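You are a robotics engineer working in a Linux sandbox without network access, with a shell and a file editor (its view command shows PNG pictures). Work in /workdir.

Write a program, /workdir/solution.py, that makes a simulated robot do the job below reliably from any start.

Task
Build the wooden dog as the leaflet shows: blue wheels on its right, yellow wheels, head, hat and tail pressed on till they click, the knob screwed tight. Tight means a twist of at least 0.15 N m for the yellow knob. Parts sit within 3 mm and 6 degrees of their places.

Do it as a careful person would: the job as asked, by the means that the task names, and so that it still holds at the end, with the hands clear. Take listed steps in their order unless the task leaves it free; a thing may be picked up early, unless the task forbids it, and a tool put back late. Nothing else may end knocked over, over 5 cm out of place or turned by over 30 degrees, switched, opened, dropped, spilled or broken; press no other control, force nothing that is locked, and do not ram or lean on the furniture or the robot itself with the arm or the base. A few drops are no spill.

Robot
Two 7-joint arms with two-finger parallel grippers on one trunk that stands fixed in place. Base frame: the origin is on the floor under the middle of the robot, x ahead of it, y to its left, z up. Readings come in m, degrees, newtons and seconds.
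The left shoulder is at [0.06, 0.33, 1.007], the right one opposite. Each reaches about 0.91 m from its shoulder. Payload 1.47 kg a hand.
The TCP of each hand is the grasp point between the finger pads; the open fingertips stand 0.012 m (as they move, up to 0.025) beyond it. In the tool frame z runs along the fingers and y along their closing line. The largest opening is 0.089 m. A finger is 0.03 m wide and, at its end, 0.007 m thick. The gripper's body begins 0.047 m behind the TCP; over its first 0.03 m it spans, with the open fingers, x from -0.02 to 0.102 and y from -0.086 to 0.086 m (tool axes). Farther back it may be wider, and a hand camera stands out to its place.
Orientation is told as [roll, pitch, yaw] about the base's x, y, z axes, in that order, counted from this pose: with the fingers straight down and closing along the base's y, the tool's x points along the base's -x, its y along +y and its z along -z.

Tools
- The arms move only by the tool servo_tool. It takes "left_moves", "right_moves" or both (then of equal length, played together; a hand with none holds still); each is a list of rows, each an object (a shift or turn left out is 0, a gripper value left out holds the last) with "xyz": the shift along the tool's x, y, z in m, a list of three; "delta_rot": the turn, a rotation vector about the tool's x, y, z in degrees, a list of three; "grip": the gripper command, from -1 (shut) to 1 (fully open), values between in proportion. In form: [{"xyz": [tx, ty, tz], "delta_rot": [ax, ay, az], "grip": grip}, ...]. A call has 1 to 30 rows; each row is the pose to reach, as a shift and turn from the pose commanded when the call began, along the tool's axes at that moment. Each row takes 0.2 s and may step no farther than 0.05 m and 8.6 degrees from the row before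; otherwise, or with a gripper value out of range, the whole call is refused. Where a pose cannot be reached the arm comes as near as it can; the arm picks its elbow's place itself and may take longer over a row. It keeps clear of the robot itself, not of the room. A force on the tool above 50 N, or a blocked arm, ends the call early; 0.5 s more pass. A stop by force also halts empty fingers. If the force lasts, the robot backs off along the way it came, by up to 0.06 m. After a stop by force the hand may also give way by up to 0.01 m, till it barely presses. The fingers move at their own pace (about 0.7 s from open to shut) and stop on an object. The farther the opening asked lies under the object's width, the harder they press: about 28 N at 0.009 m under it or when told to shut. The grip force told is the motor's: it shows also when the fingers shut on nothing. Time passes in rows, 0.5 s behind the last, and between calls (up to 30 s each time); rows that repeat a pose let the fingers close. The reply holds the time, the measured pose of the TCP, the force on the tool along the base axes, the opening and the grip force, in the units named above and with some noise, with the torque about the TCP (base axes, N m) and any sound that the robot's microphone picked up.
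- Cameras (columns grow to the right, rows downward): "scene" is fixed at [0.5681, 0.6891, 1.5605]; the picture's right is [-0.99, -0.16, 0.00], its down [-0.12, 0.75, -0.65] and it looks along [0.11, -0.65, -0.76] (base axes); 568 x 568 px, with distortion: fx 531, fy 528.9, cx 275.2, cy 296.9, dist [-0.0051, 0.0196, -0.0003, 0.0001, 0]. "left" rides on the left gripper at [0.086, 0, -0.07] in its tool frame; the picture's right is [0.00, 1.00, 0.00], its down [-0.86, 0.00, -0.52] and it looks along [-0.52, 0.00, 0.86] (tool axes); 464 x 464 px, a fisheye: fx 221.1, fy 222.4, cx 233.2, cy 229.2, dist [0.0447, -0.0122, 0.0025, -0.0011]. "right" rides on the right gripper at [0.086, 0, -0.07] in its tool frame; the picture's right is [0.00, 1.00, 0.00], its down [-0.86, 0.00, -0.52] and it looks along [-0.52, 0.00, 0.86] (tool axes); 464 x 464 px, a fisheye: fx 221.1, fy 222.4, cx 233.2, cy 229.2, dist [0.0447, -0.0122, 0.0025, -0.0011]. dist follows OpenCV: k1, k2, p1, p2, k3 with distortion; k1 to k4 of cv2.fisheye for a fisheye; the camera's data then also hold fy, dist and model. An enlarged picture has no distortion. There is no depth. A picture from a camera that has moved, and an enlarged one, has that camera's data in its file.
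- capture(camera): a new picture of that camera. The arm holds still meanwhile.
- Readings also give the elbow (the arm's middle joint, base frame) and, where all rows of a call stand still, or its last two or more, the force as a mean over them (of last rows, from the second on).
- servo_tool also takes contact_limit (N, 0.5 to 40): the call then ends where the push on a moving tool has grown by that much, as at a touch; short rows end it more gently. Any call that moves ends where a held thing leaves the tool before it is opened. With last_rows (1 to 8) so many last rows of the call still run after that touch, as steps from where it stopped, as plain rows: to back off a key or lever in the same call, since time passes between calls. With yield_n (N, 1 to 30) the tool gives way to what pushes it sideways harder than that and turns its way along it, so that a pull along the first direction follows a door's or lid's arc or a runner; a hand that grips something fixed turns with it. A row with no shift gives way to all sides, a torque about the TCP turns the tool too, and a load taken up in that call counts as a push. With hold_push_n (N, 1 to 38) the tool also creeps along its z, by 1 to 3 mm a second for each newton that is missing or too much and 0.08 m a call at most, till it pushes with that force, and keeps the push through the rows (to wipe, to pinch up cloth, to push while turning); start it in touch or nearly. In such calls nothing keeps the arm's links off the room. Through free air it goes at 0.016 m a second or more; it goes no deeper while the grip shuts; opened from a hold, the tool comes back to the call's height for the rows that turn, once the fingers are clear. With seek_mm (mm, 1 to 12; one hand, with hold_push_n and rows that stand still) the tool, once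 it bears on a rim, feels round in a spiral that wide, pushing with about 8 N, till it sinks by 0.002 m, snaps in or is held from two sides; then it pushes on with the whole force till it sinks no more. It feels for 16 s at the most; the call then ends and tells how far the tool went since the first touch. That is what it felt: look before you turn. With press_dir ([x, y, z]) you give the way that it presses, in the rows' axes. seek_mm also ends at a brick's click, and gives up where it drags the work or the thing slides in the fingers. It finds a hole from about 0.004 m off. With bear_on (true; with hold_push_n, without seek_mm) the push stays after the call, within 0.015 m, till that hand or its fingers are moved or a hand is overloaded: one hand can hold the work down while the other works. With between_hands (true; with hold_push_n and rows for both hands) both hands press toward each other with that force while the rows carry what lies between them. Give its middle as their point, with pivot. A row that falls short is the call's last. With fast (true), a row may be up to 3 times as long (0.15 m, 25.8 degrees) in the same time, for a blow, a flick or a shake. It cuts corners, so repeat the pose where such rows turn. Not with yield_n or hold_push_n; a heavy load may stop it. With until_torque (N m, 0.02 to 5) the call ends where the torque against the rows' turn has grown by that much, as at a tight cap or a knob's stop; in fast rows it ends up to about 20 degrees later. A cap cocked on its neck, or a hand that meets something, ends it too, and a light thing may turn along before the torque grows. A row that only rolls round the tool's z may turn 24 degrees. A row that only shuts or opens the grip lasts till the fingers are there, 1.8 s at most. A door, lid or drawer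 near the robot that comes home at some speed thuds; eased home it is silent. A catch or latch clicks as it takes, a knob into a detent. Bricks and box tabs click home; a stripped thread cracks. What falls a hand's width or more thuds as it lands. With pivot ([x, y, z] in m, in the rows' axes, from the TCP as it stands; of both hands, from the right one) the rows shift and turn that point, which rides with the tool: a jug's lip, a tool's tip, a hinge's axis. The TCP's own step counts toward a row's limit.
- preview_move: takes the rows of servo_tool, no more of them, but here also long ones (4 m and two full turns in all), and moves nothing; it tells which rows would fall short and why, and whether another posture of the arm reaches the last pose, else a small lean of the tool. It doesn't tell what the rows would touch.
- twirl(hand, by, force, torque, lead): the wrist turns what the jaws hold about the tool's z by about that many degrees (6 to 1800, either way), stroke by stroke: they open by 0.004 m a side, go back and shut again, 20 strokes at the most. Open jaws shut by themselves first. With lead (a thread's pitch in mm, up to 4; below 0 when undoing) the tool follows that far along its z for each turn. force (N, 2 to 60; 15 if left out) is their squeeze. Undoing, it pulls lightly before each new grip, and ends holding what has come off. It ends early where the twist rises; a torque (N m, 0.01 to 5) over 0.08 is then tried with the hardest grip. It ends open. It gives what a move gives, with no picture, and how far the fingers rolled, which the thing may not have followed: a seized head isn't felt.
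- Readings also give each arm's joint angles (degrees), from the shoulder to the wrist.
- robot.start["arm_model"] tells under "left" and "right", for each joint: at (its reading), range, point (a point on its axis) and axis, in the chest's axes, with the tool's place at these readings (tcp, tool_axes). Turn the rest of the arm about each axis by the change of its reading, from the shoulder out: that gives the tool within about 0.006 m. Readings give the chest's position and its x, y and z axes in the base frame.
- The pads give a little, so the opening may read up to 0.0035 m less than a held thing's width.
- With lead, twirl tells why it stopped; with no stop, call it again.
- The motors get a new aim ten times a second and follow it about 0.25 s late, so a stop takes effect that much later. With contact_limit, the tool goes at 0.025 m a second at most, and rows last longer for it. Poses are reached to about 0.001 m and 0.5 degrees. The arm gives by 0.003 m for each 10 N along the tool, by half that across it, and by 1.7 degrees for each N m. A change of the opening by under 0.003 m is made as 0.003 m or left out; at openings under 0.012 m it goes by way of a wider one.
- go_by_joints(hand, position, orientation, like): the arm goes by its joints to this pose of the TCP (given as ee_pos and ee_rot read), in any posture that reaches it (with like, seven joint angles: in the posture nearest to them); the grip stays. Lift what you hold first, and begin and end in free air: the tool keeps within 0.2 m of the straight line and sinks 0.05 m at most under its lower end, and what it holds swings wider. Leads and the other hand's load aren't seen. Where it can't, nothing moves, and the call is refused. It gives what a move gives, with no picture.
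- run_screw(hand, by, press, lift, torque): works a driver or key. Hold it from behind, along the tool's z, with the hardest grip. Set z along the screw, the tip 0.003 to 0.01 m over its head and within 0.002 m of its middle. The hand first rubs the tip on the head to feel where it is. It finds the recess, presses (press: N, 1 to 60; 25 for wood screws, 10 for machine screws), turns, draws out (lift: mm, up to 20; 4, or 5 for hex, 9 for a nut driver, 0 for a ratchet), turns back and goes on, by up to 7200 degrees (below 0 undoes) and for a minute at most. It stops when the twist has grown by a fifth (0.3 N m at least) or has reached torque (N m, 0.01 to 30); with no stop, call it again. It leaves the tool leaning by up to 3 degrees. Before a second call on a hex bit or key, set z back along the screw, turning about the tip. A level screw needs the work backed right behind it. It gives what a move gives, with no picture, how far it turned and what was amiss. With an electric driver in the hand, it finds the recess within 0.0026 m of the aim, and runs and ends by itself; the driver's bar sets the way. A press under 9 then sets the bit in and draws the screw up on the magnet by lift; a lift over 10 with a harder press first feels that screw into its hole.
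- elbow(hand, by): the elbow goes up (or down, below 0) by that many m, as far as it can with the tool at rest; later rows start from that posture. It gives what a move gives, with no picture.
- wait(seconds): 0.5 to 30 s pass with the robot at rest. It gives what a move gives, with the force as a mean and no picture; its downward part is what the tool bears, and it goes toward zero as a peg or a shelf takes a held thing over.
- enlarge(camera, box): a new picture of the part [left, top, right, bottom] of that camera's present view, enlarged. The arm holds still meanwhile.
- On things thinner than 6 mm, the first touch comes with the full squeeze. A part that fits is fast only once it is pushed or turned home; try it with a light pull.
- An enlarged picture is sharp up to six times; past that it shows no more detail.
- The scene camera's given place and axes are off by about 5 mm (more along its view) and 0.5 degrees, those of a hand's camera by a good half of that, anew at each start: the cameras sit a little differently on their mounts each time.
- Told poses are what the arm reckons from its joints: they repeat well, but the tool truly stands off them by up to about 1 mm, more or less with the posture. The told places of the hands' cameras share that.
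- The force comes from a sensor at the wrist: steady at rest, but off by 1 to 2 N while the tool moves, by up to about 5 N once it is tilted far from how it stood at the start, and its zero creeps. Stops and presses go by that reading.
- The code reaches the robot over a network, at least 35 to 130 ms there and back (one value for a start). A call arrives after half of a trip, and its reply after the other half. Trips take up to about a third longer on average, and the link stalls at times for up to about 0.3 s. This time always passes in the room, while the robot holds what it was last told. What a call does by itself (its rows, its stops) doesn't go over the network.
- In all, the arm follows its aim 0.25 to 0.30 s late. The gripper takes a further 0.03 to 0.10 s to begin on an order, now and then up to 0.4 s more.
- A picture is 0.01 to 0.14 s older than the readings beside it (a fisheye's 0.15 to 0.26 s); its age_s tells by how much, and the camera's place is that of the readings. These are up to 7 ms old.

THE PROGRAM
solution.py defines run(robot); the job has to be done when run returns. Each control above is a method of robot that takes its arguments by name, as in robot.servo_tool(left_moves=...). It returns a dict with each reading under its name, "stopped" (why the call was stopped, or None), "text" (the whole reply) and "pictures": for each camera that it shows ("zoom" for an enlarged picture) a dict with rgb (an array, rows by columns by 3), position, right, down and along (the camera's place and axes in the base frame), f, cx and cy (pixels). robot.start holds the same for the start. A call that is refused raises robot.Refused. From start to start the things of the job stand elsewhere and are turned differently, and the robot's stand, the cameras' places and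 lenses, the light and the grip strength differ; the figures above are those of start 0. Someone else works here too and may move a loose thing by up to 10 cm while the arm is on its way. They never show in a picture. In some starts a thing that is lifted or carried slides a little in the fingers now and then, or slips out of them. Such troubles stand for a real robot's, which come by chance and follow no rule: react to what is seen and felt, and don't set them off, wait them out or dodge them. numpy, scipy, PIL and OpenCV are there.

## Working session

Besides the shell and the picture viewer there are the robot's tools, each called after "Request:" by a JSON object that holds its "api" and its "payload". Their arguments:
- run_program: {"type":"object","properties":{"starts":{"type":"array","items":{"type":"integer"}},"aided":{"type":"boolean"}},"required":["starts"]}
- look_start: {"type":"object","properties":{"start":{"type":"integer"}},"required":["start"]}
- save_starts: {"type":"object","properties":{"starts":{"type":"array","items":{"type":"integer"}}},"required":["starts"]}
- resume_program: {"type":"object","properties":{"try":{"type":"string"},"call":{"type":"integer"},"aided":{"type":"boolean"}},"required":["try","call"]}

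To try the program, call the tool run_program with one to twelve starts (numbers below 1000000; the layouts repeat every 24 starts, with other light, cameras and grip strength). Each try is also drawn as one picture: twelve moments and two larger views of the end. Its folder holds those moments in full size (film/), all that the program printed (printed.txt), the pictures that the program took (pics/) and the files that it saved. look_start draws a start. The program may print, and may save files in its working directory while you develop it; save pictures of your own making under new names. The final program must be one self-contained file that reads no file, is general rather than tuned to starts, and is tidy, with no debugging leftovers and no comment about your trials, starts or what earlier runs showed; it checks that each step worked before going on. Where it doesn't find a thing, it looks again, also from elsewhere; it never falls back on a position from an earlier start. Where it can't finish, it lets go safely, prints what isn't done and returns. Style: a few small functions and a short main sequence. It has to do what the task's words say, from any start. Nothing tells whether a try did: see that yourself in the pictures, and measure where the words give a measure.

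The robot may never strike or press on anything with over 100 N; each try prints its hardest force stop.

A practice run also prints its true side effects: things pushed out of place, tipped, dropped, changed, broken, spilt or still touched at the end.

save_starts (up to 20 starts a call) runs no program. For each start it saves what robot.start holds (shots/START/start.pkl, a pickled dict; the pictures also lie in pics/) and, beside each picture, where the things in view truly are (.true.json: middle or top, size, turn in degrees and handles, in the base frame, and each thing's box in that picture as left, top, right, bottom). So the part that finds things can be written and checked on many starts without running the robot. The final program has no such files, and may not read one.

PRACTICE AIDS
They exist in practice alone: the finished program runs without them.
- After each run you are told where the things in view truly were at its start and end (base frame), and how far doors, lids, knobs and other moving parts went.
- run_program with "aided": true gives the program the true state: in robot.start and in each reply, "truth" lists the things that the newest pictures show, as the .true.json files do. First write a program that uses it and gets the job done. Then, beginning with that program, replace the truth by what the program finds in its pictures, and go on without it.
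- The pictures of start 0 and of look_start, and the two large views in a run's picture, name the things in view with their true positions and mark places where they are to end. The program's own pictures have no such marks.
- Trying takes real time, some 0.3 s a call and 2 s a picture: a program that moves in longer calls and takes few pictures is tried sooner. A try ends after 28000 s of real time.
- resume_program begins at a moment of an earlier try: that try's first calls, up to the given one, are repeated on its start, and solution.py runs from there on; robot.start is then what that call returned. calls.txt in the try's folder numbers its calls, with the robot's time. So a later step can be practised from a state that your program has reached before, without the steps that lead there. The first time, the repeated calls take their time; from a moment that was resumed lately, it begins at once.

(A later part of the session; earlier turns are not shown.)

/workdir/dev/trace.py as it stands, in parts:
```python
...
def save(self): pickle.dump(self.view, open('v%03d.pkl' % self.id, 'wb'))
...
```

Request:
{"api": "run_program", "payload": {"starts": [96,97,98,99,100,101,102,103,104,105,106,107]}}

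```text
start 96: the program ran to its end; ended at 1630 s after 821 calls; force stops 0; side effects: none; picture: runs/034_start96/film.png
truly, at the start (base frame, m): wooden dog body middle [0.699, -0.006, 0.751], turned -6.0 degrees; blue wheel with axle middle [0.673, 0.153, 0.747], turned 115.0 degrees; blue wheel with axle middle [0.716, 0.307, 0.747], turned 121.0 degrees; gold dog collar middle [0.641, 0.399, 0.715], turned 51.0 degrees; pair of dog ears middle [0.685, -0.219, 0.727], turned 54.0 degrees; green saddle middle [0.567, -0.111, 0.718], turned 179.0 degrees; little drum middle [0.615, -0.467, 0.718], turned -91.0 degrees; yellow wheel middle [0.545, 0.204, 0.717], turned 44.0 degrees; yellow wheel middle [0.588, 0.312, 0.717], turned 16.0 degrees; wooden dog head middle [0.588, -0.248, 0.733], turned 17.0 degrees; yellow knob middle [0.69, -0.373, 0.721], turned 164.0 degrees; wooden dog tail middle [0.707, 0.404, 0.719], turned -6.0 degrees; little blue hat middle [0.726, -0.329, 0.723], turned 92.0 degrees; tray of wheels middle [0.645, 0.276, 0.712], turned -96.0 degrees; tray of dog parts middle [0.644, -0.279, 0.712], turned -89.0 degrees
truly, at the end (base frame, m): wooden dog body middle [0.623, 0.0, 0.762], turned 120.0 degrees; blue wheel with axle middle [0.591, 0.051, 0.729], turned 120.0 degrees; blue wheel with axle middle [0.651, -0.053, 0.729], turned 120.0 degrees; gold dog collar middle [0.656, -0.057, 0.771], turned -38.0 degrees; pair of dog ears middle [0.655, -0.057, 0.806], turned -60.0 degrees; green saddle middle [0.619, 0.007, 0.761], turned -60.0 degrees; little drum middle [0.618, 0.007, 0.784], turned 15.0 degrees; yellow wheel middle [0.681, -0.035, 0.729], turned -59.0 degrees; yellow wheel middle [0.621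, 0.069, 0.729], turned -60.0 degrees; wooden dog head middle [0.661, -0.066, 0.805], turned 120.0 degrees; yellow knob middle [0.619, 0.007, 0.809], turned 166.0 degrees; wooden dog tail middle [0.585, 0.064, 0.791], turned 65.0 degrees; little blue hat middle [0.656, -0.057, 0.836], turned 80.0 degrees; tray of wheels middle [0.645, 0.276, 0.712], turned -96.0 degrees; tray of dog parts middle [0.644, -0.279, 0.712], turned -89.0 degrees; glockenspiel mallet middle [0.762, -0.57, 0.713], turned -90.0 degrees
truly, parts that move: top grey drawer slides from 0 (shut) to 296 (open) mm: 0 at the start, 0 to 0 on the way, 0 at the end; left birch drawer slides from 0 (shut) to 304 (open) mm: 0 at the start, 0 to 0 on the way, 0 at the end; middle birch drawer slides from 0 (shut) to 304 (open) mm: 0 at the start, 0 to 0 on the way, 0 at the end
Mishap: the grip on the hat missed

start 97: the program ran to its end; ended at 1539 s after 780 calls; force stops 0; side effects: none; picture: runs/034_start97/film.png
truly, at the start (base frame, m): wooden dog body middle [0.65, -0.069, 0.751], turned -54.0 degrees; blue wheel with axle middle [0.617, 0.096, 0.747], turned -96.0 degrees; blue wheel with axle middle [0.705, 0.19, 0.747], turned -90.0 degrees; gold dog collar middle [0.487, 0.125, 0.71], turned 107.0 degrees; pair of dog ears middle [0.523, -0.061, 0.723], turned -77.0 degrees; green saddle middle [0.585, -0.458, 0.72], turned 110.0 degrees; little drum middle [0.562, -0.586, 0.718], turned -137.0 degrees; yellow wheel middle [0.549, 0.122, 0.717], turned -177.0 degrees; yellow wheel middle [0.549, 0.215, 0.717], turned 91.0 degrees; wooden dog head middle [0.552, -0.333, 0.733], turned -111.0 degrees; yellow knob middle [0.658, -0.489, 0.721], turned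 -121.0 degrees; wooden dog tail middle [0.708, 0.324, 0.719], turned -178.0 degrees; little blue hat middle [0.717, -0.426, 0.723], turned -117.0 degrees; tray of wheels middle [0.645, 0.19, 0.712], turned -90.0 degrees; left birch drawer middle [0.631, -0.056, 0.591], slid to 0.0 (shut 0.0, open 0.304)
truly, at the end (base frame, m): wooden dog body middle [0.638, -0.086, 0.762], turned 90.0 degrees; blue wheel with axle middle [0.635, -0.027, 0.729], turned -90.0 degrees; blue wheel with axle middle [0.635, -0.147, 0.729], turned -90.0 degrees; gold dog collar middle [0.638, -0.152, 0.771], turned 134.0 degrees; pair of dog ears middle [0.638, -0.152, 0.806], turned -90.0 degrees; green saddle middle [0.638, -0.079, 0.761], turned -90.0 degrees; little drum middle [0.638, -0.079, 0.784], turned -79.0 degrees; yellow wheel middle [0.67, -0.026, 0.729], turned -90.0 degrees; yellow wheel middle [0.67, -0.147, 0.729], turned 90.0 degrees; wooden dog head middle [0.638, -0.162, 0.805], turned 90.0 degrees; yellow knob middle [0.638, -0.078, 0.809], turned -16.0 degrees; wooden dog tail middle [0.638, -0.012, 0.791], turned -175.0 degrees; little blue hat middle [0.638, -0.152, 0.836], turned -87.0 degrees; tray of dog parts middle [0.632, -0.373, 0.712], turned -91.0 degrees; tray of wheels middle [0.645, 0.19, 0.712], turned -90.0 degrees; middle birch drawer middle [0.631, -0.478, 0.591], slid to 0.0 (shut 0.0, open 0.304)
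truly, parts that move: left birch drawer slides from 0 (shut) to 304 (open) mm: 0 at the start, 0 to 0 on the way, 0 at the end; top grey drawer slides from 0 (shut) to 296 (open) mm: 0 at the start, 0 to 0 on the way, 0 at the end; middle birch drawer slides from 0 (shut) to 304 (open) mm: 0 at the start, 0 to 0 on the way, 0 at the end

start 98: the program ran to its end; ended at 1453 s after 751 calls; force stops 0; side effects: none; picture: runs/034_start98/film.png
truly, at the start (base frame, m): wooden dog body middle [0.663, 0.139, 0.751], turned 1.0 degrees; blue wheel with axle middle [0.707, 0.296, 0.747], turned 101.0 degrees; blue wheel with axle middle [0.631, 0.508, 0.747], turned -102.0 degrees; gold dog collar middle [0.505, 0.198, 0.71], turned -154.0 degrees; pair of dog ears middle [0.638, -0.076, 0.727], turned 89.0 degrees; green saddle middle [0.568, -0.231, 0.72], turned 85.0 degrees; little drum middle [0.553, -0.313, 0.723], turned -22.0 degrees; yellow wheel middle [0.575, 0.302, 0.717], turned -90.0 degrees; yellow wheel middle [0.545, 0.373, 0.717], turned -163.0 degrees; wooden dog head middle [0.696, -0.004, 0.728], turned 173.0 degrees; yellow knob middle [0.72, -0.286, 0.721], turned -56.0 degrees; wooden dog tail middle [0.676, 0.447, 0.719], turned 41.0 degrees; little blue hat middle [0.693, -0.164, 0.723], turned 93.0 degrees; tray of dog parts middle [0.64, -0.19, 0.712], turned -90.0 degrees
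truly, at the end (base frame, m): wooden dog body middle [0.622, 0.106, 0.762], turned 60.0 degrees; blue wheel with axle middle [0.649, 0.159, 0.729], turned 60.0 degrees; blue wheel with axle middle [0.59, 0.054, 0.729], turned -120.0 degrees; gold dog collar middle [0.589, 0.048, 0.771], turned -124.0 degrees; pair of dog ears middle [0.588, 0.049, 0.806], turned 60.0 degrees; green saddle middle [0.625, 0.112, 0.761], turned 60.0 degrees; little drum middle [0.625, 0.112, 0.784], turned 98.0 degrees; yellow wheel middle [0.68, 0.141, 0.729], turned -120.0 degrees; yellow wheel middle [0.62, 0.037, 0.729], turned -120.0 degrees; wooden dog head middle [0.583, 0.04, 0.805], turned 60.0 degrees; yellow knob middle [0.626, 0.113, 0.808], turned -27.0 degrees; wooden dog tail middle [0.659, 0.17, 0.79], turned 48.0 degrees; little blue hat middle [0.588, 0.049, 0.836], turned 108.0 degrees; tray of wheels middle [0.635, 0.393, 0.712], turned -90.0 degrees; glockenspiel mallet middle [0.762, -0.47, 0.713], turned -90.0 degrees; tray of dog parts middle [0.64, -0.19, 0.712], turned -90.0 degrees
truly, parts that move: left birch drawer slides from 0 (shut) to 304 (open) mm: 0 at the start, 0 to 0 on the way, 0 at the end; top grey drawer slides from 0 (shut) to 296 (open) mm: 0 at the start, 0 to 0 on the way, 0 at the end; middle birch drawer slides from 0 (shut) to 304 (open) mm: 0 at the start, 0 to 0 on the way, 0 at the end
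Mishap: the grip on the yellow wheel missed

start 99: the program ran to its end; ended at 1487 s after 740 calls; force stops 0; side effects: none; picture: runs/034_start99/film.png
truly, at the start (base frame, m): wooden dog body middle [0.668, -0.007, 0.751], turned -140.0 degrees; blue wheel with axle middle [0.631, 0.128, 0.747], turned -54.0 degrees; blue wheel with axle middle [0.481, 0.456, 0.742], turned -164.0 degrees; gold dog collar middle [0.463, 0.02, 0.71], turned -140.0 degrees; pair of dog ears middle [0.523, -0.106, 0.723], turned -96.0 degrees; green saddle middle [0.442, -0.329, 0.718], turned -96.0 degrees; little drum middle [0.59, -0.434, 0.723], turned -114.0 degrees; yellow wheel middle [0.535, 0.15, 0.717], turned -90.0 degrees; yellow wheel middle [0.513, 0.258, 0.717], turned -102.0 degrees; wooden dog head middle [0.527, -0.256, 0.738], turned -70.0 degrees; yellow knob middle [0.65, -0.415, 0.721], turned -90.0 degrees; wooden dog tail middle [0.655, 0.325, 0.734], turned -90.0 degrees; little blue hat middle [0.648, -0.325, 0.723], turned 127.0 degrees; tray of wheels middle [0.595, 0.24, 0.712], turned -90.0 degrees; tray of dog parts middle [0.59, -0.34, 0.712], turned -90.0 degrees
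truly, at the end (base frame, m): wooden dog body middle [0.62, -0.049, 0.762], turned 105.0 degrees; blue wheel with axle middle [0.633, -0.107, 0.729], turned -75.0 degrees; blue wheel with axle middle [0.602, 0.009, 0.729], turned 105.0 degrees; gold dog collar middle [0.637, -0.113, 0.771], turned -171.0 degrees; pair of dog ears middle [0.637, -0.112, 0.806], turned -75.0 degrees; green saddle middle [0.618, -0.041, 0.761], turned -75.0 degrees; little drum middle [0.618, -0.041, 0.784], turned -69.0 degrees; yellow wheel middle [0.636, 0.018, 0.729], turned -75.0 degrees; yellow wheel middle [0.667, -0.098, 0.729], turned -75.0 degrees; wooden dog head middle [0.64, -0.122, 0.805], turned 105.0 degrees; yellow knob middle [0.618, -0.041, 0.809], turned -62.0 degrees; wooden dog tail middle [0.601, 0.023, 0.791], turned -119.0 degrees; little blue hat middle [0.637, -0.112, 0.836], turned 143.0 degrees; tray of dog parts middle [0.59, -0.34, 0.712], turned -90.0 degrees; tray of wheels middle [0.595, 0.24, 0.712], turned -90.0 degrees; green hexagon block middle [0.808, -0.449, 0.724], turned -39.0 degrees
truly, parts that move: top grey drawer slides from 0 (shut) to 296 (open) mm: 0 at the start, 0 to 0 on the way, 0 at the end; left birch drawer slides from 0 (shut) to 304 (open) mm: 0 at the start, 0 to 0 on the way, 0 at the end; middle birch drawer slides from 0 (shut) to 304 (open) mm: 0 at the start, 0 to 0 on the way, 0 at the end

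start 100: the program ran to its end; ended at 3816 s after 1813 calls; force stops 0; side effects: none; picture: runs/034_start100/film.png
truly, at the start (base frame, m): wooden dog body middle [0.715, 0.091, 0.751], turned -19.0 degrees; blue wheel with axle middle [0.732, 0.271, 0.747], turned 23.0 degrees; blue wheel with axle middle [0.766, 0.384, 0.747], turned -91.0 degrees; gold dog collar middle [0.718, 0.498, 0.715], turned 66.0 degrees; pair of dog ears middle [0.707, -0.139, 0.727], turned 107.0 degrees; green saddle middle [0.598, -0.207, 0.72], turned -153.0 degrees; little drum middle [0.662, -0.314, 0.723], turned -49.0 degrees; yellow wheel middle [0.624, 0.313, 0.717], turned -141.0 degrees; yellow wheel middle [0.612, 0.485, 0.717], turned -11.0 degrees; wooden dog head middle [0.588, -0.107, 0.733], turned -108.0 degrees; yellow knob middle [0.771, -0.309, 0.721], turned 134.0 degrees; wooden dog tail middle [0.625, 0.569, 0.714], turned 53.0 degrees; little blue hat middle [0.776, -0.149, 0.723], turned 75.0 degrees; tray of dog parts middle [0.69, -0.19, 0.712], turned -90.0 degrees; tray of wheels middle [0.706, 0.386, 0.712], turned -91.0 degrees; left birch drawer middle [0.681, 0.144, 0.591], slid to 0.0 (shut 0.0, open 0.304)
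truly, at the end (base frame, m): wooden dog body middle [0.662, 0.098, 0.762], turned -75.0 degrees; blue wheel with axle middle [0.647, 0.156, 0.729], turned 106.0 degrees; blue wheel with axle middle [0.678, 0.04, 0.729], turned 105.0 degrees; gold dog collar middle [0.645, 0.162, 0.771], turned -40.0 degrees; pair of dog ears middle [0.645, 0.161, 0.806], turned 105.0 degrees; green saddle middle [0.664, 0.091, 0.761], turned -76.0 degrees; little drum middle [0.664, 0.09, 0.784], turned 55.0 degrees; yellow wheel middle [0.614, 0.147, 0.729], turned -75.0 degrees; yellow wheel middle [0.644, 0.031, 0.729], turned -75.0 degrees; wooden dog head middle [0.642, 0.171, 0.805], turned -75.0 degrees; yellow knob middle [0.664, 0.09, 0.809], turned -152.0 degrees; wooden dog tail middle [0.68, 0.026, 0.79], turned 100.0 degrees; little blue hat middle [0.645, 0.162, 0.836], turned 107.0 degrees; tray of wheels middle [0.707, 0.386, 0.712], turned -91.0 degrees; glockenspiel mallet middle [0.812, -0.47, 0.713], turned -90.0 degrees; tray of dog parts middle [0.69, -0.19, 0.712], turned -90.0 degrees
truly, parts that move: left birch drawer slides from 0 (shut) to 304 (open) mm: 0 at the start, 0 to 0 on the way, 0 at the end; middle birch drawer slides from 0 (shut) to 304 (open) mm: 0 at the start, 0 to 0 on the way, 0 at the end; top grey drawer slides from 0 (shut) to 296 (open) mm: 0 at the start, 0 to 0 on the way, 0 at the end; middle grey drawer slides from 0 (shut) to 296 (open) mm: 0 at the start, 0 to 0 on the way, 0 at the end
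Mishap: the tail cannot be brought to its place
Mishap: the tail cannot be brought to its place
Mishap: the tail cannot be brought to its place
Mishap: the tail cannot be brought to its place
Mishap: the left arm was stopped: stopped in row 5 (left hand): the held thing left the tool; the commanded pose is now the measured one
Mishap: the left arm found no way: it found no way there; nothing moved
Mishap: the tail cannot be brought to its place
Mishap: the tail cannot be brought to its place

start 101: the program ran to its end; ended at 1556 s after 761 calls; force stops 0; side effects: none; picture: runs/034_start101/film.png
truly, at the start (base frame, m): wooden dog body middle [0.765, 0.097, 0.751], turned -32.0 degrees; blue wheel with axle middle [0.606, 0.072, 0.742], turned -10.0 degrees; blue wheel with axle middle [0.698, 0.281, 0.747], turned 37.0 degrees; gold dog collar middle [0.537, 0.45, 0.71], turned -48.0 degrees; pair of dog ears middle [0.577, -0.073, 0.725], turned 1.0 degrees; green saddle middle [0.721, -0.384, 0.718], turned 150.0 degrees; little drum middle [0.636, -0.275, 0.723], turned 139.0 degrees; yellow wheel middle [0.588, 0.234, 0.717], turned 144.0 degrees; yellow wheel middle [0.599, 0.366, 0.717], turned -10.0 degrees; wooden dog head middle [0.656, -0.158, 0.733], turned -57.0 degrees; yellow knob middle [0.768, -0.311, 0.721], turned 95.0 degrees; wooden dog tail middle [0.742, 0.461, 0.719], turned -108.0 degrees; little blue hat middle [0.773, -0.266, 0.723], turned 89.0 degrees; tray of dog parts middle [0.69, -0.24, 0.712], turned -90.0 degrees; middle birch drawer middle [0.681, -0.328, 0.591], slid to 0.0 (shut 0.0, open 0.304)
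truly, at the end (base frame, m): wooden dog body middle [0.612, 0.08, 0.762], turned -90.0 degrees; blue wheel with axle middle [0.614, 0.02, 0.729], turned -90.0 degrees; blue wheel with axle middle [0.614, 0.14, 0.729], turned -91.0 degrees; gold dog collar middle [0.613, 0.146, 0.771], turned -78.0 degrees; pair of dog ears middle [0.613, 0.145, 0.806], turned -90.0 degrees; green saddle middle [0.612, 0.073, 0.761], turned -91.0 degrees; little drum middle [0.612, 0.072, 0.784], turned 168.0 degrees; yellow wheel middle [0.579, 0.02, 0.729], turned 89.0 degrees; yellow wheel middle [0.579, 0.14, 0.729], turned 95.0 degrees; wooden dog head middle [0.613, 0.156, 0.805], turned -90.0 degrees; yellow knob middle [0.612, 0.072, 0.809], turned 49.0 degrees; wooden dog tail middle [0.612, 0.006, 0.79], turned 56.0 degrees; little blue hat middle [0.613, 0.146, 0.836], turned 133.0 degrees; tray of wheels middle [0.695, 0.34, 0.712], turned -90.0 degrees; tray of dog parts middle [0.69, -0.24, 0.712], turned -90.0 degrees; glockenspiel mallet middle [0.812, -0.52, 0.713], turned -90.0 degrees
truly, parts that move: middle birch drawer slides from 0 (shut) to 304 (open) mm: 0 at the start, 0 to 0 on the way, 0 at the end; left birch drawer slides from 0 (shut) to 304 (open) mm: 0 at the start, 0 to 0 on the way, 0 at the end; top grey drawer slides from 0 (shut) to 296 (open) mm: 0 at the start, 0 to 0 on the way, 0 at the end
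Mishap: the blue wheel is not where it was

start 102: the program ran to its end; ended at 1433 s after 731 calls; force stops 0; side effects: none; picture: runs/034_start102/film.png
truly, at the start (base frame, m): wooden dog body middle [0.634, 0.095, 0.751], turned -160.0 degrees; blue wheel with axle middle [0.73, 0.237, 0.747], turned 13.0 degrees; blue wheel with axle middle [0.699, 0.344, 0.747], turned -89.0 degrees; gold dog collar middle [0.616, 0.613, 0.71], turned -55.0 degrees; pair of dog ears middle [0.517, -0.123, 0.725], turned 67.0 degrees; green saddle middle [0.49, -0.224, 0.718], turned -89.0 degrees; little drum middle [0.685, -0.407, 0.718], turned -84.0 degrees; yellow wheel middle [0.537, 0.268, 0.717], turned 176.0 degrees; yellow wheel middle [0.544, 0.328, 0.717], turned 47.0 degrees; wooden dog head middle [0.617, -0.088, 0.733], turned 78.0 degrees; yellow knob middle [0.722, -0.251, 0.721], turned -47.0 degrees; wooden dog tail middle [0.698, 0.429, 0.734], turned -89.0 degrees; little blue hat middle [0.7, -0.19, 0.723], turned -90.0 degrees; tray of dog parts middle [0.64, -0.19, 0.712], turned -90.0 degrees; tray of wheels middle [0.639, 0.344, 0.712], turned -89.0 degrees; left birch drawer middle [0.631, 0.144, 0.591], slid to 0.0 (shut 0.0, open 0.304)
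truly, at the end (base frame, m): wooden dog body middle [0.563, 0.079, 0.762], turned 90.0 degrees; blue wheel with axle middle [0.562, 0.139, 0.729], turned 90.0 degrees; blue wheel with axle middle [0.561, 0.019, 0.729], turned -90.0 degrees; gold dog collar middle [0.564, 0.013, 0.771], turned -114.0 degrees; pair of dog ears middle [0.563, 0.014, 0.806], turned 91.0 degrees; green saddle middle [0.563, 0.087, 0.761], turned -90.0 degrees; little drum middle [0.563, 0.087, 0.784], turned -35.0 degrees; yellow wheel middle [0.597, 0.139, 0.729], turned 94.0 degrees; yellow wheel middle [0.596, 0.019, 0.729], turned -89.0 degrees; wooden dog head middle [0.564, 0.003, 0.805], turned 91.0 degrees; yellow knob middle [0.563, 0.087, 0.809], turned -18.0 degrees; wooden dog tail middle [0.563, 0.153, 0.791], turned -106.0 degrees; little blue hat middle [0.563, 0.013, 0.836], turned -90.0 degrees; tray of wheels middle [0.639, 0.344, 0.712], turned -89.0 degrees; glockenspiel mallet middle [0.762, -0.47, 0.713], turned -90.0 degrees; tray of dog parts middle [0.64, -0.19, 0.712], turned -90.0 degrees
truly, parts that move: left birch drawer slides from 0 (shut) to 304 (open) mm: 0 at the start, 0 to 0 on the way, 0 at the end; top grey drawer slides from 0 (shut) to 296 (open) mm: 0 at the start, 0 to 0 on the way, 0 at the end; middle birch drawer slides from 0 (shut) to 304 (open) mm: 0 at the start, 0 to 0 on the way, 0 at the end; middle grey drawer slides from 0 (shut) to 296 (open) mm: 0 at the start, 0 to 0 on the way, 0 at the end

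start 103: the program ran to its end; ended at 1652 s after 802 calls; force stops 0; side effects: none; picture: runs/034_start103/film.png
truly, at the start (base frame, m): wooden dog body middle [0.758, 0.014, 0.751], turned 142.0 degrees; blue wheel with axle middle [0.663, 0.135, 0.742], turned 96.0 degrees; blue wheel with axle middle [0.539, 0.282, 0.742], turned -122.0 degrees; gold dog collar middle [0.665, 0.443, 0.715], turned -107.0 degrees; pair of dog ears middle [0.727, -0.128, 0.727], turned 40.0 degrees; green saddle middle [0.609, 0.005, 0.715], turned -26.0 degrees; little drum middle [0.667, -0.337, 0.723], turned -42.0 degrees; yellow wheel middle [0.639, 0.273, 0.717], turned -92.0 degrees; yellow wheel middle [0.619, 0.376, 0.717], turned 15.0 degrees; wooden dog head middle [0.644, -0.184, 0.733], turned -78.0 degrees; yellow knob middle [0.663, -0.44, 0.716], turned -170.0 degrees; wooden dog tail middle [0.735, 0.475, 0.719], turned 159.0 degrees; little blue hat middle [0.75, -0.24, 0.723], turned -90.0 degrees; tray of dog parts middle [0.69, -0.24, 0.712], turned -90.0 degrees; middle birch drawer middle [0.681, -0.328, 0.591], slid to 0.0 (shut 0.0, open 0.304); green hexagon block middle [0.908, -0.349, 0.724], turned -39.0 degrees
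truly, at the end (base frame, m): wooden dog body middle [0.693, 0.337, 0.767], turned 44.0 degrees; blue wheel with axle middle [0.648, 0.297, 0.734], turned -136.0 degrees; blue wheel with axle middle [0.733, 0.381, 0.734], turned 45.0 degrees; gold dog collar middle [0.645, 0.291, 0.776], turned -93.0 degrees; pair of dog ears middle [0.645, 0.291, 0.811], turned 44.0 degrees; green saddle middle [0.699, 0.342, 0.766], turned 44.0 degrees; little drum middle [0.699, 0.342, 0.789], turned 76.0 degrees; yellow wheel middle [0.758, 0.357, 0.734], turned 45.0 degrees; yellow wheel middle [0.672, 0.272, 0.734], turned -136.0 degrees; wooden dog head middle [0.638, 0.284, 0.81], turned 44.0 degrees; yellow knob middle [0.698, 0.342, 0.814], turned -64.0 degrees; wooden dog tail middle [0.746, 0.389, 0.796], turned 78.0 degrees; little blue hat middle [0.646, 0.291, 0.841], turned -61.0 degrees; tray of wheels middle [0.703, 0.36, 0.712], turned -92.0 degrees; tray of dog parts middle [0.69, -0.24, 0.712], turned -90.0 degrees; glockenspiel mallet middle [0.812, -0.52, 0.713], turned -90.0 degrees
truly, parts that move: middle birch drawer slides from 0 (shut) to 304 (open) mm: 0 at the start, 0 to 0 on the way, 0 at the end; left birch drawer slides from 0 (shut) to 304 (open) mm: 0 at the start, 0 to 0 on the way, 0 at the end; top grey drawer slides from 0 (shut) to 296 (open) mm: 0 at the start, 0 to 0 on the way, 0 at the end; middle grey drawer slides from 0 (shut) to 296 (open) mm: 0 at the start, 0 to 0 on the way, 0 at the end

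start 104: the program ran to its end; ended at 1981 s after 991 calls; force stops 0; side effects: none; picture: runs/034_start104/film.png
truly, at the start (base frame, m): wooden dog body middle [0.65, -0.016, 0.751], turned -57.0 degrees; blue wheel with axle middle [0.743, 0.112, 0.742], turned 103.0 degrees; blue wheel with axle middle [0.702, 0.202, 0.747], turned 1.0 degrees; gold dog collar middle [0.608, 0.361, 0.715], turned 20.0 degrees; pair of dog ears middle [0.659, -0.193, 0.727], turned 150.0 degrees; green saddle middle [0.57, -0.296, 0.72], turned 123.0 degrees; little drum middle [0.711, -0.323, 0.723], turned 25.0 degrees; yellow wheel middle [0.555, 0.219, 0.717], turned 59.0 degrees; yellow wheel middle [0.585, 0.29, 0.717], turned -90.0 degrees; wooden dog head middle [0.559, -0.173, 0.733], turned -136.0 degrees; yellow knob middle [0.671, -0.394, 0.721], turned 142.0 degrees; wooden dog tail middle [0.697, 0.483, 0.714], turned 142.0 degrees; little blue hat middle [0.7, -0.272, 0.723], turned -90.0 degrees; tray of dog parts middle [0.64, -0.271, 0.712], turned -90.0 degrees; tray of wheels middle [0.645, 0.29, 0.712], turned -90.0 degrees
truly, at the end (base frame, m): wooden dog body middle [0.581, 0.008, 0.762], turned -90.0 degrees; blue wheel with axle middle [0.583, -0.052, 0.729], turned -90.0 degrees; blue wheel with axle middle [0.582, 0.068, 0.729], turned 90.0 degrees; gold dog collar middle [0.581, 0.074, 0.771], turned -10.0 degrees; pair of dog ears middle [0.581, 0.074, 0.806], turned -89.0 degrees; green saddle middle [0.582, 0.0, 0.761], turned -89.0 degrees; little drum middle [0.582, 0.0, 0.784], turned 102.0 degrees; yellow wheel middle [0.547, 0.068, 0.729], turned 90.0 degrees; yellow wheel middle [0.548, -0.052,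 0.729], turned 90.0 degrees; wooden dog head middle [0.581, 0.084, 0.805], turned -89.0 degrees; yellow knob middle [0.581, 0.0, 0.809], turned -111.0 degrees; wooden dog tail middle [0.582, -0.066, 0.79], turned 86.0 degrees; little blue hat middle [0.581, 0.074, 0.836], turned -44.0 degrees; tray of wheels middle [0.645, 0.29, 0.712], turned -90.0 degrees; tray of dog parts middle [0.64, -0.271, 0.712], turned -90.0 degrees; glockenspiel mallet middle [0.762, -0.57, 0.713], turned -90.0 degrees
truly, parts that move: top grey drawer slides from 0 (shut) to 296 (open) mm: 0 at the start, 0 to 0 on the way, 0 at the end; left birch drawer slides from 0 (shut) to 304 (open) mm: 0 at the start, 0 to 0 on the way, 0 at the end; middle birch drawer slides from 0 (shut) to 304 (open) mm: 0 at the start, 0 to 0 on the way, 0 at the end
Mishap: the blue wheel has shifted in the fingers
Mishap: the left arm was stopped: stopped in row 5 (left hand): the held thing left the tool; the commanded pose is now the measured one
Mishap: the blue wheel is not where it should be

start 105: the program ran to its end; ended at 1077 s after 440 calls; force stops 0; side effects: none; picture: runs/034_start105/film.png
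truly, at the start (base frame, m): wooden dog body middle [0.723, -0.127, 0.751], turned -79.0 degrees; blue wheel with axle middle [0.745, 0.014, 0.742], turned 131.0 degrees; blue wheel with axle middle [0.582, -0.064, 0.742], turned 23.0 degrees; gold dog collar middle [0.756, 0.392, 0.71], turned 146.0 degrees; pair of dog ears middle [0.767, -0.558, 0.725], turned 176.0 degrees; green saddle middle [0.609, -0.154, 0.715], turned 136.0 degrees; little drum middle [0.633, -0.608, 0.718], turned 85.0 degrees; yellow wheel middle [0.669, 0.113, 0.717], turned -82.0 degrees; yellow wheel middle [0.633, 0.223, 0.717], turned 41.0 degrees; wooden dog head middle [0.614, -0.307, 0.733], turned 148.0 degrees; yellow knob middle [0.661, -0.474, 0.721], turned -41.0 degrees; wooden dog tail middle [0.753, 0.276, 0.719], turned 15.0 degrees; little blue hat middle [0.772, -0.37, 0.723], turned 56.0 degrees
truly, at the end (base frame, m): wooden dog body middle [0.649, 0.464, 0.729], turned 110.0 degrees; blue wheel with axle middle [0.6, -0.016, 0.742], turned -89.0 degrees; blue wheel with axle middle [1.022, 0.623, 0.719], turned -87.0 degrees; gold dog collar middle [0.761, 0.389, 0.71], turned 136.0 degrees; pair of dog ears middle [0.767, -0.558, 0.725], turned 176.0 degrees; green saddle middle [0.609, -0.154, 0.715], turned 136.0 degrees; little drum middle [0.633, -0.608, 0.718], turned 85.0 degrees; yellow wheel middle [0.669, 0.113, 0.717], turned -82.0 degrees; yellow wheel middle [0.633, 0.223, 0.717], turned 41.0 degrees; wooden dog head middle [0.614, -0.307, 0.733], turned 148.0 degrees; yellow knob middle [0.661, -0.474, 0.721], turned -41.0 degrees; wooden dog tail middle [0.753, 0.276, 0.719], turned 15.0 degrees; little blue hat middle [0.772, -0.37, 0.723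], turned 56.0 degrees; tray of dog parts middle [0.69, -0.39, 0.712], turned -90.0 degrees; tray of wheels middle [0.715, 0.211, 0.712], turned -82.0 degrees; middle birch drawer middle [0.681, -0.478, 0.591], slid to 0.0 (shut 0.0, open 0.304)
truly, parts that move: top grey drawer slides from 0 (shut) to 296 (open) mm: 0 at the start, 0 to 0 on the way, 0 at the end; middle birch drawer slides from 0 (shut) to 304 (open) mm: 0 at the start, 0 to 0 on the way, 0 at the end; left birch drawer slides from 0 (shut) to 304 (open) mm: 0 at the start, 0 to 0 on the way, 0 at the end
Mishap: the body does not go onto the axles
Mishap: the place is out of reach
Mishap: the place is out of reach
Mishap: the place is out of reach
Mishap: a blue wheel is not to be seen
Mishap: the place is out of reach
Mishap: the place is out of reach
Mishap: a blue wheel is not to be seen
Mishap: the place is out of reach
Mishap: the place is out of reach
Not done: mounting the blue wheels, putting the yellow wheel on, putting the yellow wheel on, standing the dog up, putting the saddle on, putting the drum on, putting the knob on, screwing the knob tight, putting the collar on, putting the head on, putting the ears on, putting the hat on, putting the tail on

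start 106: the program ran to its end; ended at 1602 s after 784 calls; force stops 0; side effects: none; picture: runs/034_start106/film.png
truly, at the start (base frame, m): wooden dog body middle [0.634, 0.069, 0.751], turned -72.0 degrees; blue wheel with axle middle [0.739, 0.23, 0.747], turned 59.0 degrees; blue wheel with axle middle [0.717, 0.334, 0.747], turned -94.0 degrees; gold dog collar middle [0.476, 0.289, 0.71], turned -153.0 degrees; pair of dog ears middle [0.702, -0.078, 0.725], turned 4.0 degrees; green saddle middle [0.611, -0.486, 0.715], turned 75.0 degrees; little drum middle [0.623, -0.345, 0.723], turned -53.0 degrees; yellow wheel middle [0.556, 0.269, 0.717], turned 32.0 degrees; yellow wheel middle [0.571, 0.36, 0.717], turned 111.0 degrees; wooden dog head middle [0.61, -0.163, 0.733], turned 29.0 degrees; yellow knob middle [0.697, -0.431, 0.716], turned -169.0 degrees; wooden dog tail middle [0.691, 0.464, 0.719], turned 15.0 degrees; little blue hat middle [0.706, -0.268, 0.723], turned 173.0 degrees; tray of dog parts middle [0.64, -0.24, 0.712], turned -90.0 degrees
truly, at the end (base frame, m): wooden dog body middle [0.589, 0.054, 0.762], turned -90.0 degrees; blue wheel with axle middle [0.592, -0.006, 0.729], turned -90.0 degrees; blue wheel with axle middle [0.592, 0.113, 0.729], turned 90.0 degrees; gold dog collar middle [0.589, 0.12, 0.771], turned 178.0 degrees; pair of dog ears middle [0.589, 0.119, 0.806], turned 90.0 degrees; green saddle middle [0.589, 0.046, 0.761], turned -90.0 degrees; little drum middle [0.59, 0.046, 0.784], turned 51.0 degrees; yellow wheel middle [0.557, 0.113, 0.729], turned -90.0 degrees; yellow wheel middle [0.557, -0.006, 0.729], turned -90.0 degrees; wooden dog head middle [0.59, 0.13,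 0.805], turned -90.0 degrees; yellow knob middle [0.589, 0.046, 0.809], turned -154.0 degrees; wooden dog tail middle [0.589, -0.02, 0.791], turned 48.0 degrees; little blue hat middle [0.59, 0.12, 0.836], turned -141.0 degrees; tray of wheels middle [0.657, 0.338, 0.712], turned -94.0 degrees; tray of dog parts middle [0.641, -0.232, 0.712], turned -92.0 degrees; glockenspiel mallet middle [0.762, -0.52, 0.713], turned -90.0 degrees
truly, parts that move: left birch drawer slides from 0 (shut) to 304 (open) mm: 0 at the start, 0 to 0 on the way, 0 at the end; top grey drawer slides from 0 (shut) to 296 (open) mm: 0 at the start, 0 to 0 on the way, 0 at the end; middle birch drawer slides from 0 (shut) to 304 (open) mm: 0 at the start, 0 to 0 on the way, 0 at the end
Mishap: the grip on the head missed

start 107: the program ran to its end; ended at 1499 s after 744 calls; force stops 0; side effects: none; picture: runs/034_start107/film.png
truly, at the start (base frame, m): wooden dog body middle [0.688, 0.021, 0.751], turned -6.0 degrees; blue wheel with axle middle [0.583, 0.161, 0.742], turned -54.0 degrees; blue wheel with axle middle [0.697, 0.359, 0.747], turned -62.0 degrees; gold dog collar middle [0.69, 0.276, 0.715], turned 51.0 degrees; pair of dog ears middle [0.529, -0.291, 0.727], turned -7.0 degrees; green saddle middle [0.53, 0.036, 0.715], turned -122.0 degrees; little drum middle [0.553, -0.431, 0.718], turned -96.0 degrees; yellow wheel middle [0.607, 0.26, 0.717], turned 32.0 degrees; yellow wheel middle [0.581, 0.337, 0.717], turned -90.0 degrees; wooden dog head middle [0.603, -0.137, 0.733], turned -145.0 degrees; yellow knob middle [0.662, -0.347, 0.721], turned 176.0 degrees; wooden dog tail middle [0.665, 0.434, 0.719], turned -42.0 degrees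; little blue hat middle [0.721, -0.29, 0.723], turned -45.0 degrees; tray of dog parts middle [0.64, -0.24, 0.712], turned -90.0 degrees; tray of wheels middle [0.641, 0.337, 0.712], turned -90.0 degrees; left birch drawer middle [0.631, 0.094, 0.591], slid to 0.0 (shut 0.0, open 0.304)
truly, at the end (base frame, m): wooden dog body middle [0.642, 0.04, 0.762], turned -106.0 degrees; blue wheel with axle middle [0.628, -0.019, 0.729], turned 75.0 degrees; blue wheel with axle middle [0.66, 0.097, 0.729], turned 74.0 degrees; gold dog collar middle [0.66, 0.103, 0.771], turned 38.0 degrees; pair of dog ears middle [0.66, 0.103, 0.806], turned 74.0 degrees; green saddle middle [0.64, 0.032, 0.761], turned 74.0 degrees; little drum middle [0.639, 0.032, 0.784], turned 10.0 degrees; yellow wheel middle [0.595, -0.009, 0.729], turned -106.0 degrees; yellow wheel middle [0.626, 0.107, 0.729], turned 74.0 degrees; wooden dog head middle [0.663, 0.113, 0.805], turned -105.0 degrees; yellow knob middle [0.64, 0.032, 0.809], turned -110.0 degrees; wooden dog tail middle [0.621, -0.032, 0.791], turned -89.0 degrees; little blue hat middle [0.66, 0.103, 0.836], turned -16.0 degrees; tray of wheels middle [0.641, 0.337, 0.712], turned -90.0 degrees; tray of dog parts middle [0.64, -0.24, 0.712], turned -90.0 degrees; glockenspiel mallet middle [0.762, -0.52, 0.713], turned -90.0 degrees
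truly, parts that move: left birch drawer slides from 0 (shut) to 304 (open) mm: 0 at the start, 0 to 0 on the way, 0 at the end; top grey drawer slides from 0 (shut) to 296 (open) mm: 0 at the start, 0 to 0 on the way, 0 at the end; middle birch drawer slides from 0 (shut) to 304 (open) mm: 0 at the start, 0 to 0 on the way, 0 at the end
```

```bash
cd /workdir && ls -la solution.py && wc -l solution.py && python -m py_compile solution.py && echo ok && grep -nE "open\(|truth|pickle|imwrite|np\.save|np\.load" solution.py | head; diff -r src src_034 && echo same; ls runs/034_start105; cat runs/034_start105/printed.txt
```

```text
-rw-r--r-- 1 agent agent 76444 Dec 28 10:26 solution.py
1442 solution.py
ok
same
calls.txt
film
film.png
pics
printed.txt
solution.py
Mishap: the body does not go onto the axles
Mishap: the place is out of reach
Mishap: the place is out of reach
Mishap: the place is out of reach
Mishap: a blue wheel is not to be seen
Mishap: the place is out of reach
Mishap: the place is out of reach
Mishap: a blue wheel is not to be seen
Mishap: the place is out of reach
Mishap: the place is out of reach
Not done: mounting the blue wheels, putting the yellow wheel on, putting the yellow wheel on, standing the dog up, putting the saddle on, putting the drum on, putting the knob on, screwing the knob tight, putting the collar on, putting the head on, putting the ears on, putting the hat on, putting the tail on
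```

View /workdir/runs/034_start105/film.png

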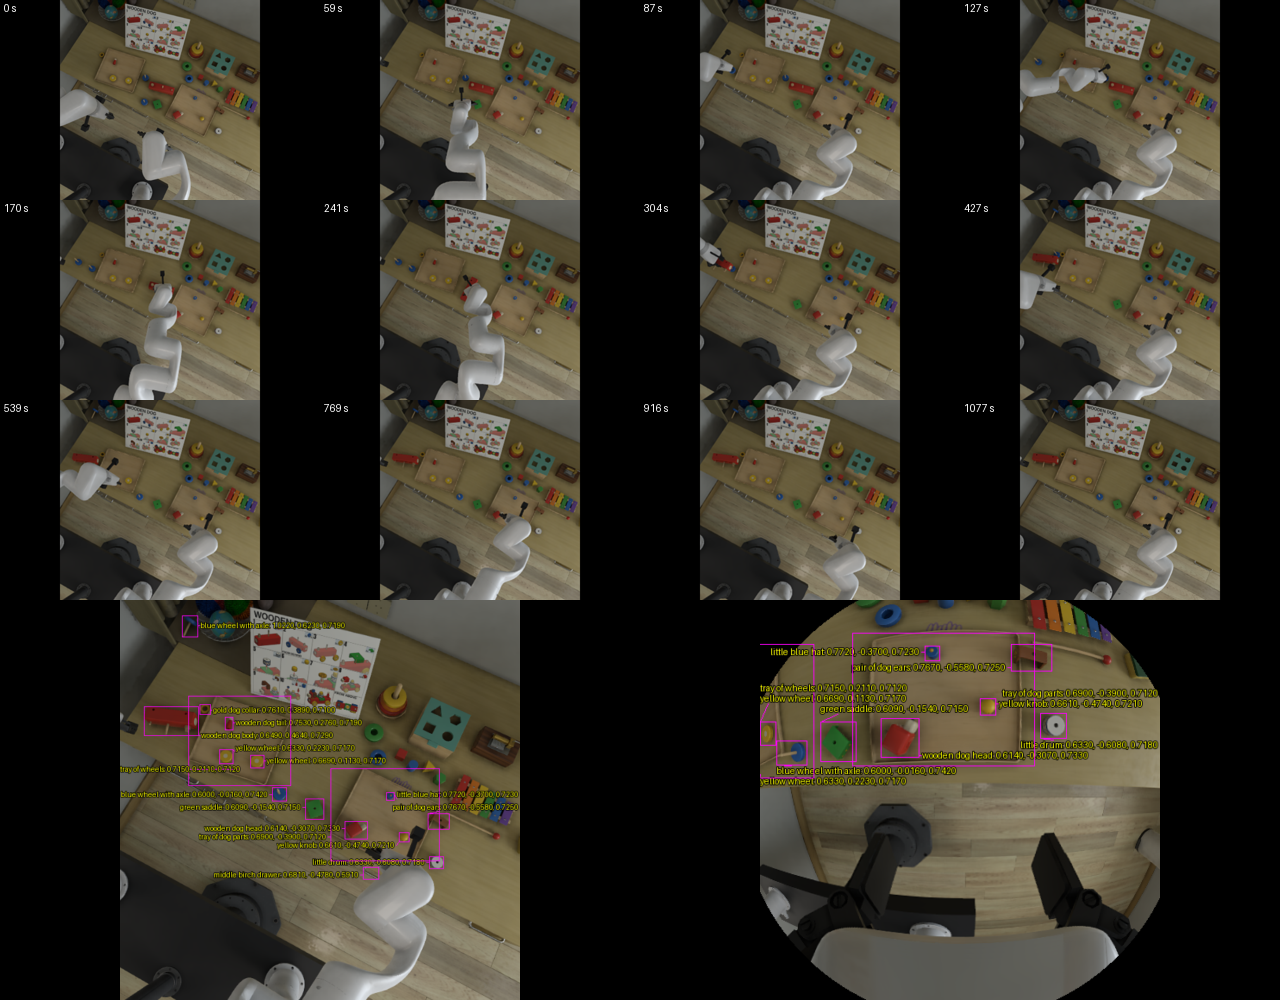

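```bash
cd /workdir/runs/034_start105 && cmp solution.py ../../solution.py && echo "identical to tested"; ls film; ls pics | grep png | tr '\n' ' ' | cut -c1-3000; echo; awk 'NR<=400' calls.txt | cut -c1-170 | awk '{print}' | sed -n 1,400p | grep -nE " (2[89][0-9]|3[0-9][0-9]|4[0-4][0-9])\.[0-9]" | head -90
```

```text
identical to tested
00_0s.png
01_59s.png
02_87s.png
03_127s.png
04_170s.png
05_241s.png
06_304s.png
07_427s.png
08_539s.png
09_769s.png
10_916s.png
11_1077s.png
000_left.png 000_right.png 000_scene.png 004_zoom.png 009_zoom.png 014_zoom.png 018_zoom.png 021_zoom.png 025_zoom.png 031_zoom.png 050_zoom.png 068_zoom.png 080_zoom.png 097_zoom.png 109_zoom.png 125_zoom.png 147_zoom.png 153_zoom.png 168_zoom.png 170_zoom.png 176_zoom.png 215_zoom.png 218_zoom.png 223_zoom.png 253_zoom.png 256_zoom.png 259_zoom.png 262_zoom.png 269_zoom.png 281_zoom.png 296_zoom.png 305_zoom.png 308_zoom.png 311_zoom.png 314_zoom.png 322_zoom.png 331_zoom.png 334_zoom.png 337_zoom.png 340_zoom.png 347_zoom.png 355_zoom.png 359_zoom.png 362_zoom.png 365_zoom.png 375_zoom.png 378_zoom.png 381_zoom.png 384_zoom.png 392_zoom.png 400_zoom.png 404_zoom.png 407_zoom.png 410_zoom.png 416_zoom.png 425_zoom.png 428_zoom.png 431_zoom.png 434_zoom.png 444_zoom.png 447_zoom.png 450_zoom.png 453_zoom.png 461_zoom.png 470_zoom.png 473_zoom.png 476_zoom.png 479_zoom.png 486_zoom.png 

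136:136 281.1 s servo_tool
137:137 282.2 s servo_tool
138:138 283.3 s servo_tool
139:139 284.4 s wait
140:140 284.5 s enlarge
141:141 285.9 s wait
142:142 286.0 s enlarge
143:143 288.4 s servo_tool
144:144 289.5 s servo_tool
145:145 290.5 s servo_tool
146:146 291.7 s wait
147:147 291.8 s enlarge
148:148 293.2 s servo_tool
149:149 294.3 s servo_tool
150:150 296.5 s servo_tool
151:151 297.8 s servo_tool
152:152 298.9 s servo_tool
153:153 300.0 s servo_tool
154:154 301.0 s servo_tool
155:155 302.7 s servo_tool
156:156 303.9 s servo_tool
157:157 305.0 s servo_tool
158:158 306.0 s servo_tool
159:159 307.1 s servo_tool
160:160 308.8 s servo_tool
161:161 310.1 s servo_tool
162:162 311.2 s servo_tool
163:163 312.2 s servo_tool
164:164 313.3 s servo_tool
165:165 315.1 s servo_tool
166:166 316.4 s servo_tool
167:167 317.5 s servo_tool
168:168 318.5 s servo_tool
169:169 319.6 s servo_tool
170:170 321.5 s servo_tool
171:171 324.3 s servo_tool
172:172 325.6 s servo_tool
173:173 326.9 s servo_tool
174:174 337.4 s servo_tool
175:175 339.1 s servo_tool
176:176 341.2 s servo_tool
177:177 346.5 s servo_tool
178:178 348.6 s servo_tool
179:179 350.9 s servo_tool
180:180 353.3 s servo_tool
181:181 354.4 s servo_tool
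182:182 355.5 s wait
183:183 355.8 s enlarge
184:184 357.2 s wait
185:185 357.3 s enlarge
186:186 359.6 s servo_tool
187:187 360.7 s servo_tool
188:188 361.7 s servo_tool
189:189 362.9 s wait
190:190 363.0 s enlarge
191:191 365.5 s servo_tool
192:192 366.5 s servo_tool
193:193 368.8 s servo_tool
194:194 370.1 s servo_tool
195:195 371.1 s servo_tool
196:196 372.2 s servo_tool
197:197 373.2 s servo_tool
198:198 375.5 s servo_tool
199:199 381.6 s servo_tool
200:200 383.3 s servo_tool
201:201 384.7 s servo_tool
202:202 396.7 s servo_tool
203:203 398.2 s servo_tool
204:204 399.4 s servo_tool
205:205 404.6 s servo_tool
206:206 406.7 s servo_tool
207:207 409.1 s servo_tool
208:208 411.0 s servo_tool
209:209 413.2 s servo_tool
210:210 414.5 s servo_tool
211:211 416.5 s servo_tool
212:212 417.8 s servo_tool
213:213 418.9 s servo_tool
214:214 423.1 s servo_tool
215:215 425.4 s servo_tool
216:216 426.5 s wait
217:217 426.7 s enlarge
218:218 429.5 s servo_tool
219:219 430.6 s wait
220:220 430.7 s enlarge
221:221 433.1 s servo_tool
222:222 434.3 s wait
223:223 434.5 s enlarge
224:224 437.2 s servo_tool
225:225 438.3 s wait
```

```bash
cd /workdir/runs/034_start105 && python -c "
from PIL import Image, ImageDraw
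fs=['film/06_304s.png','film/07_427s.png']+['pics/%s_zoom.png'%n for n in ('147','153','168','170','176','215','218','223')]
W=420
im=Image.new('RGB',(W*4,W*3))
for i,f in enumerate(fs):
    a=Image.open(f).convert('RGB'); a.thumbnail((W,W)); ImageDraw.Draw(a).text((4,4),f,fill=(255,255,0)); im.paste(a,((i%4)*W,(i//4)*W))
im.save('/tmp/m105.png')
"
```

```text
(no output)
```

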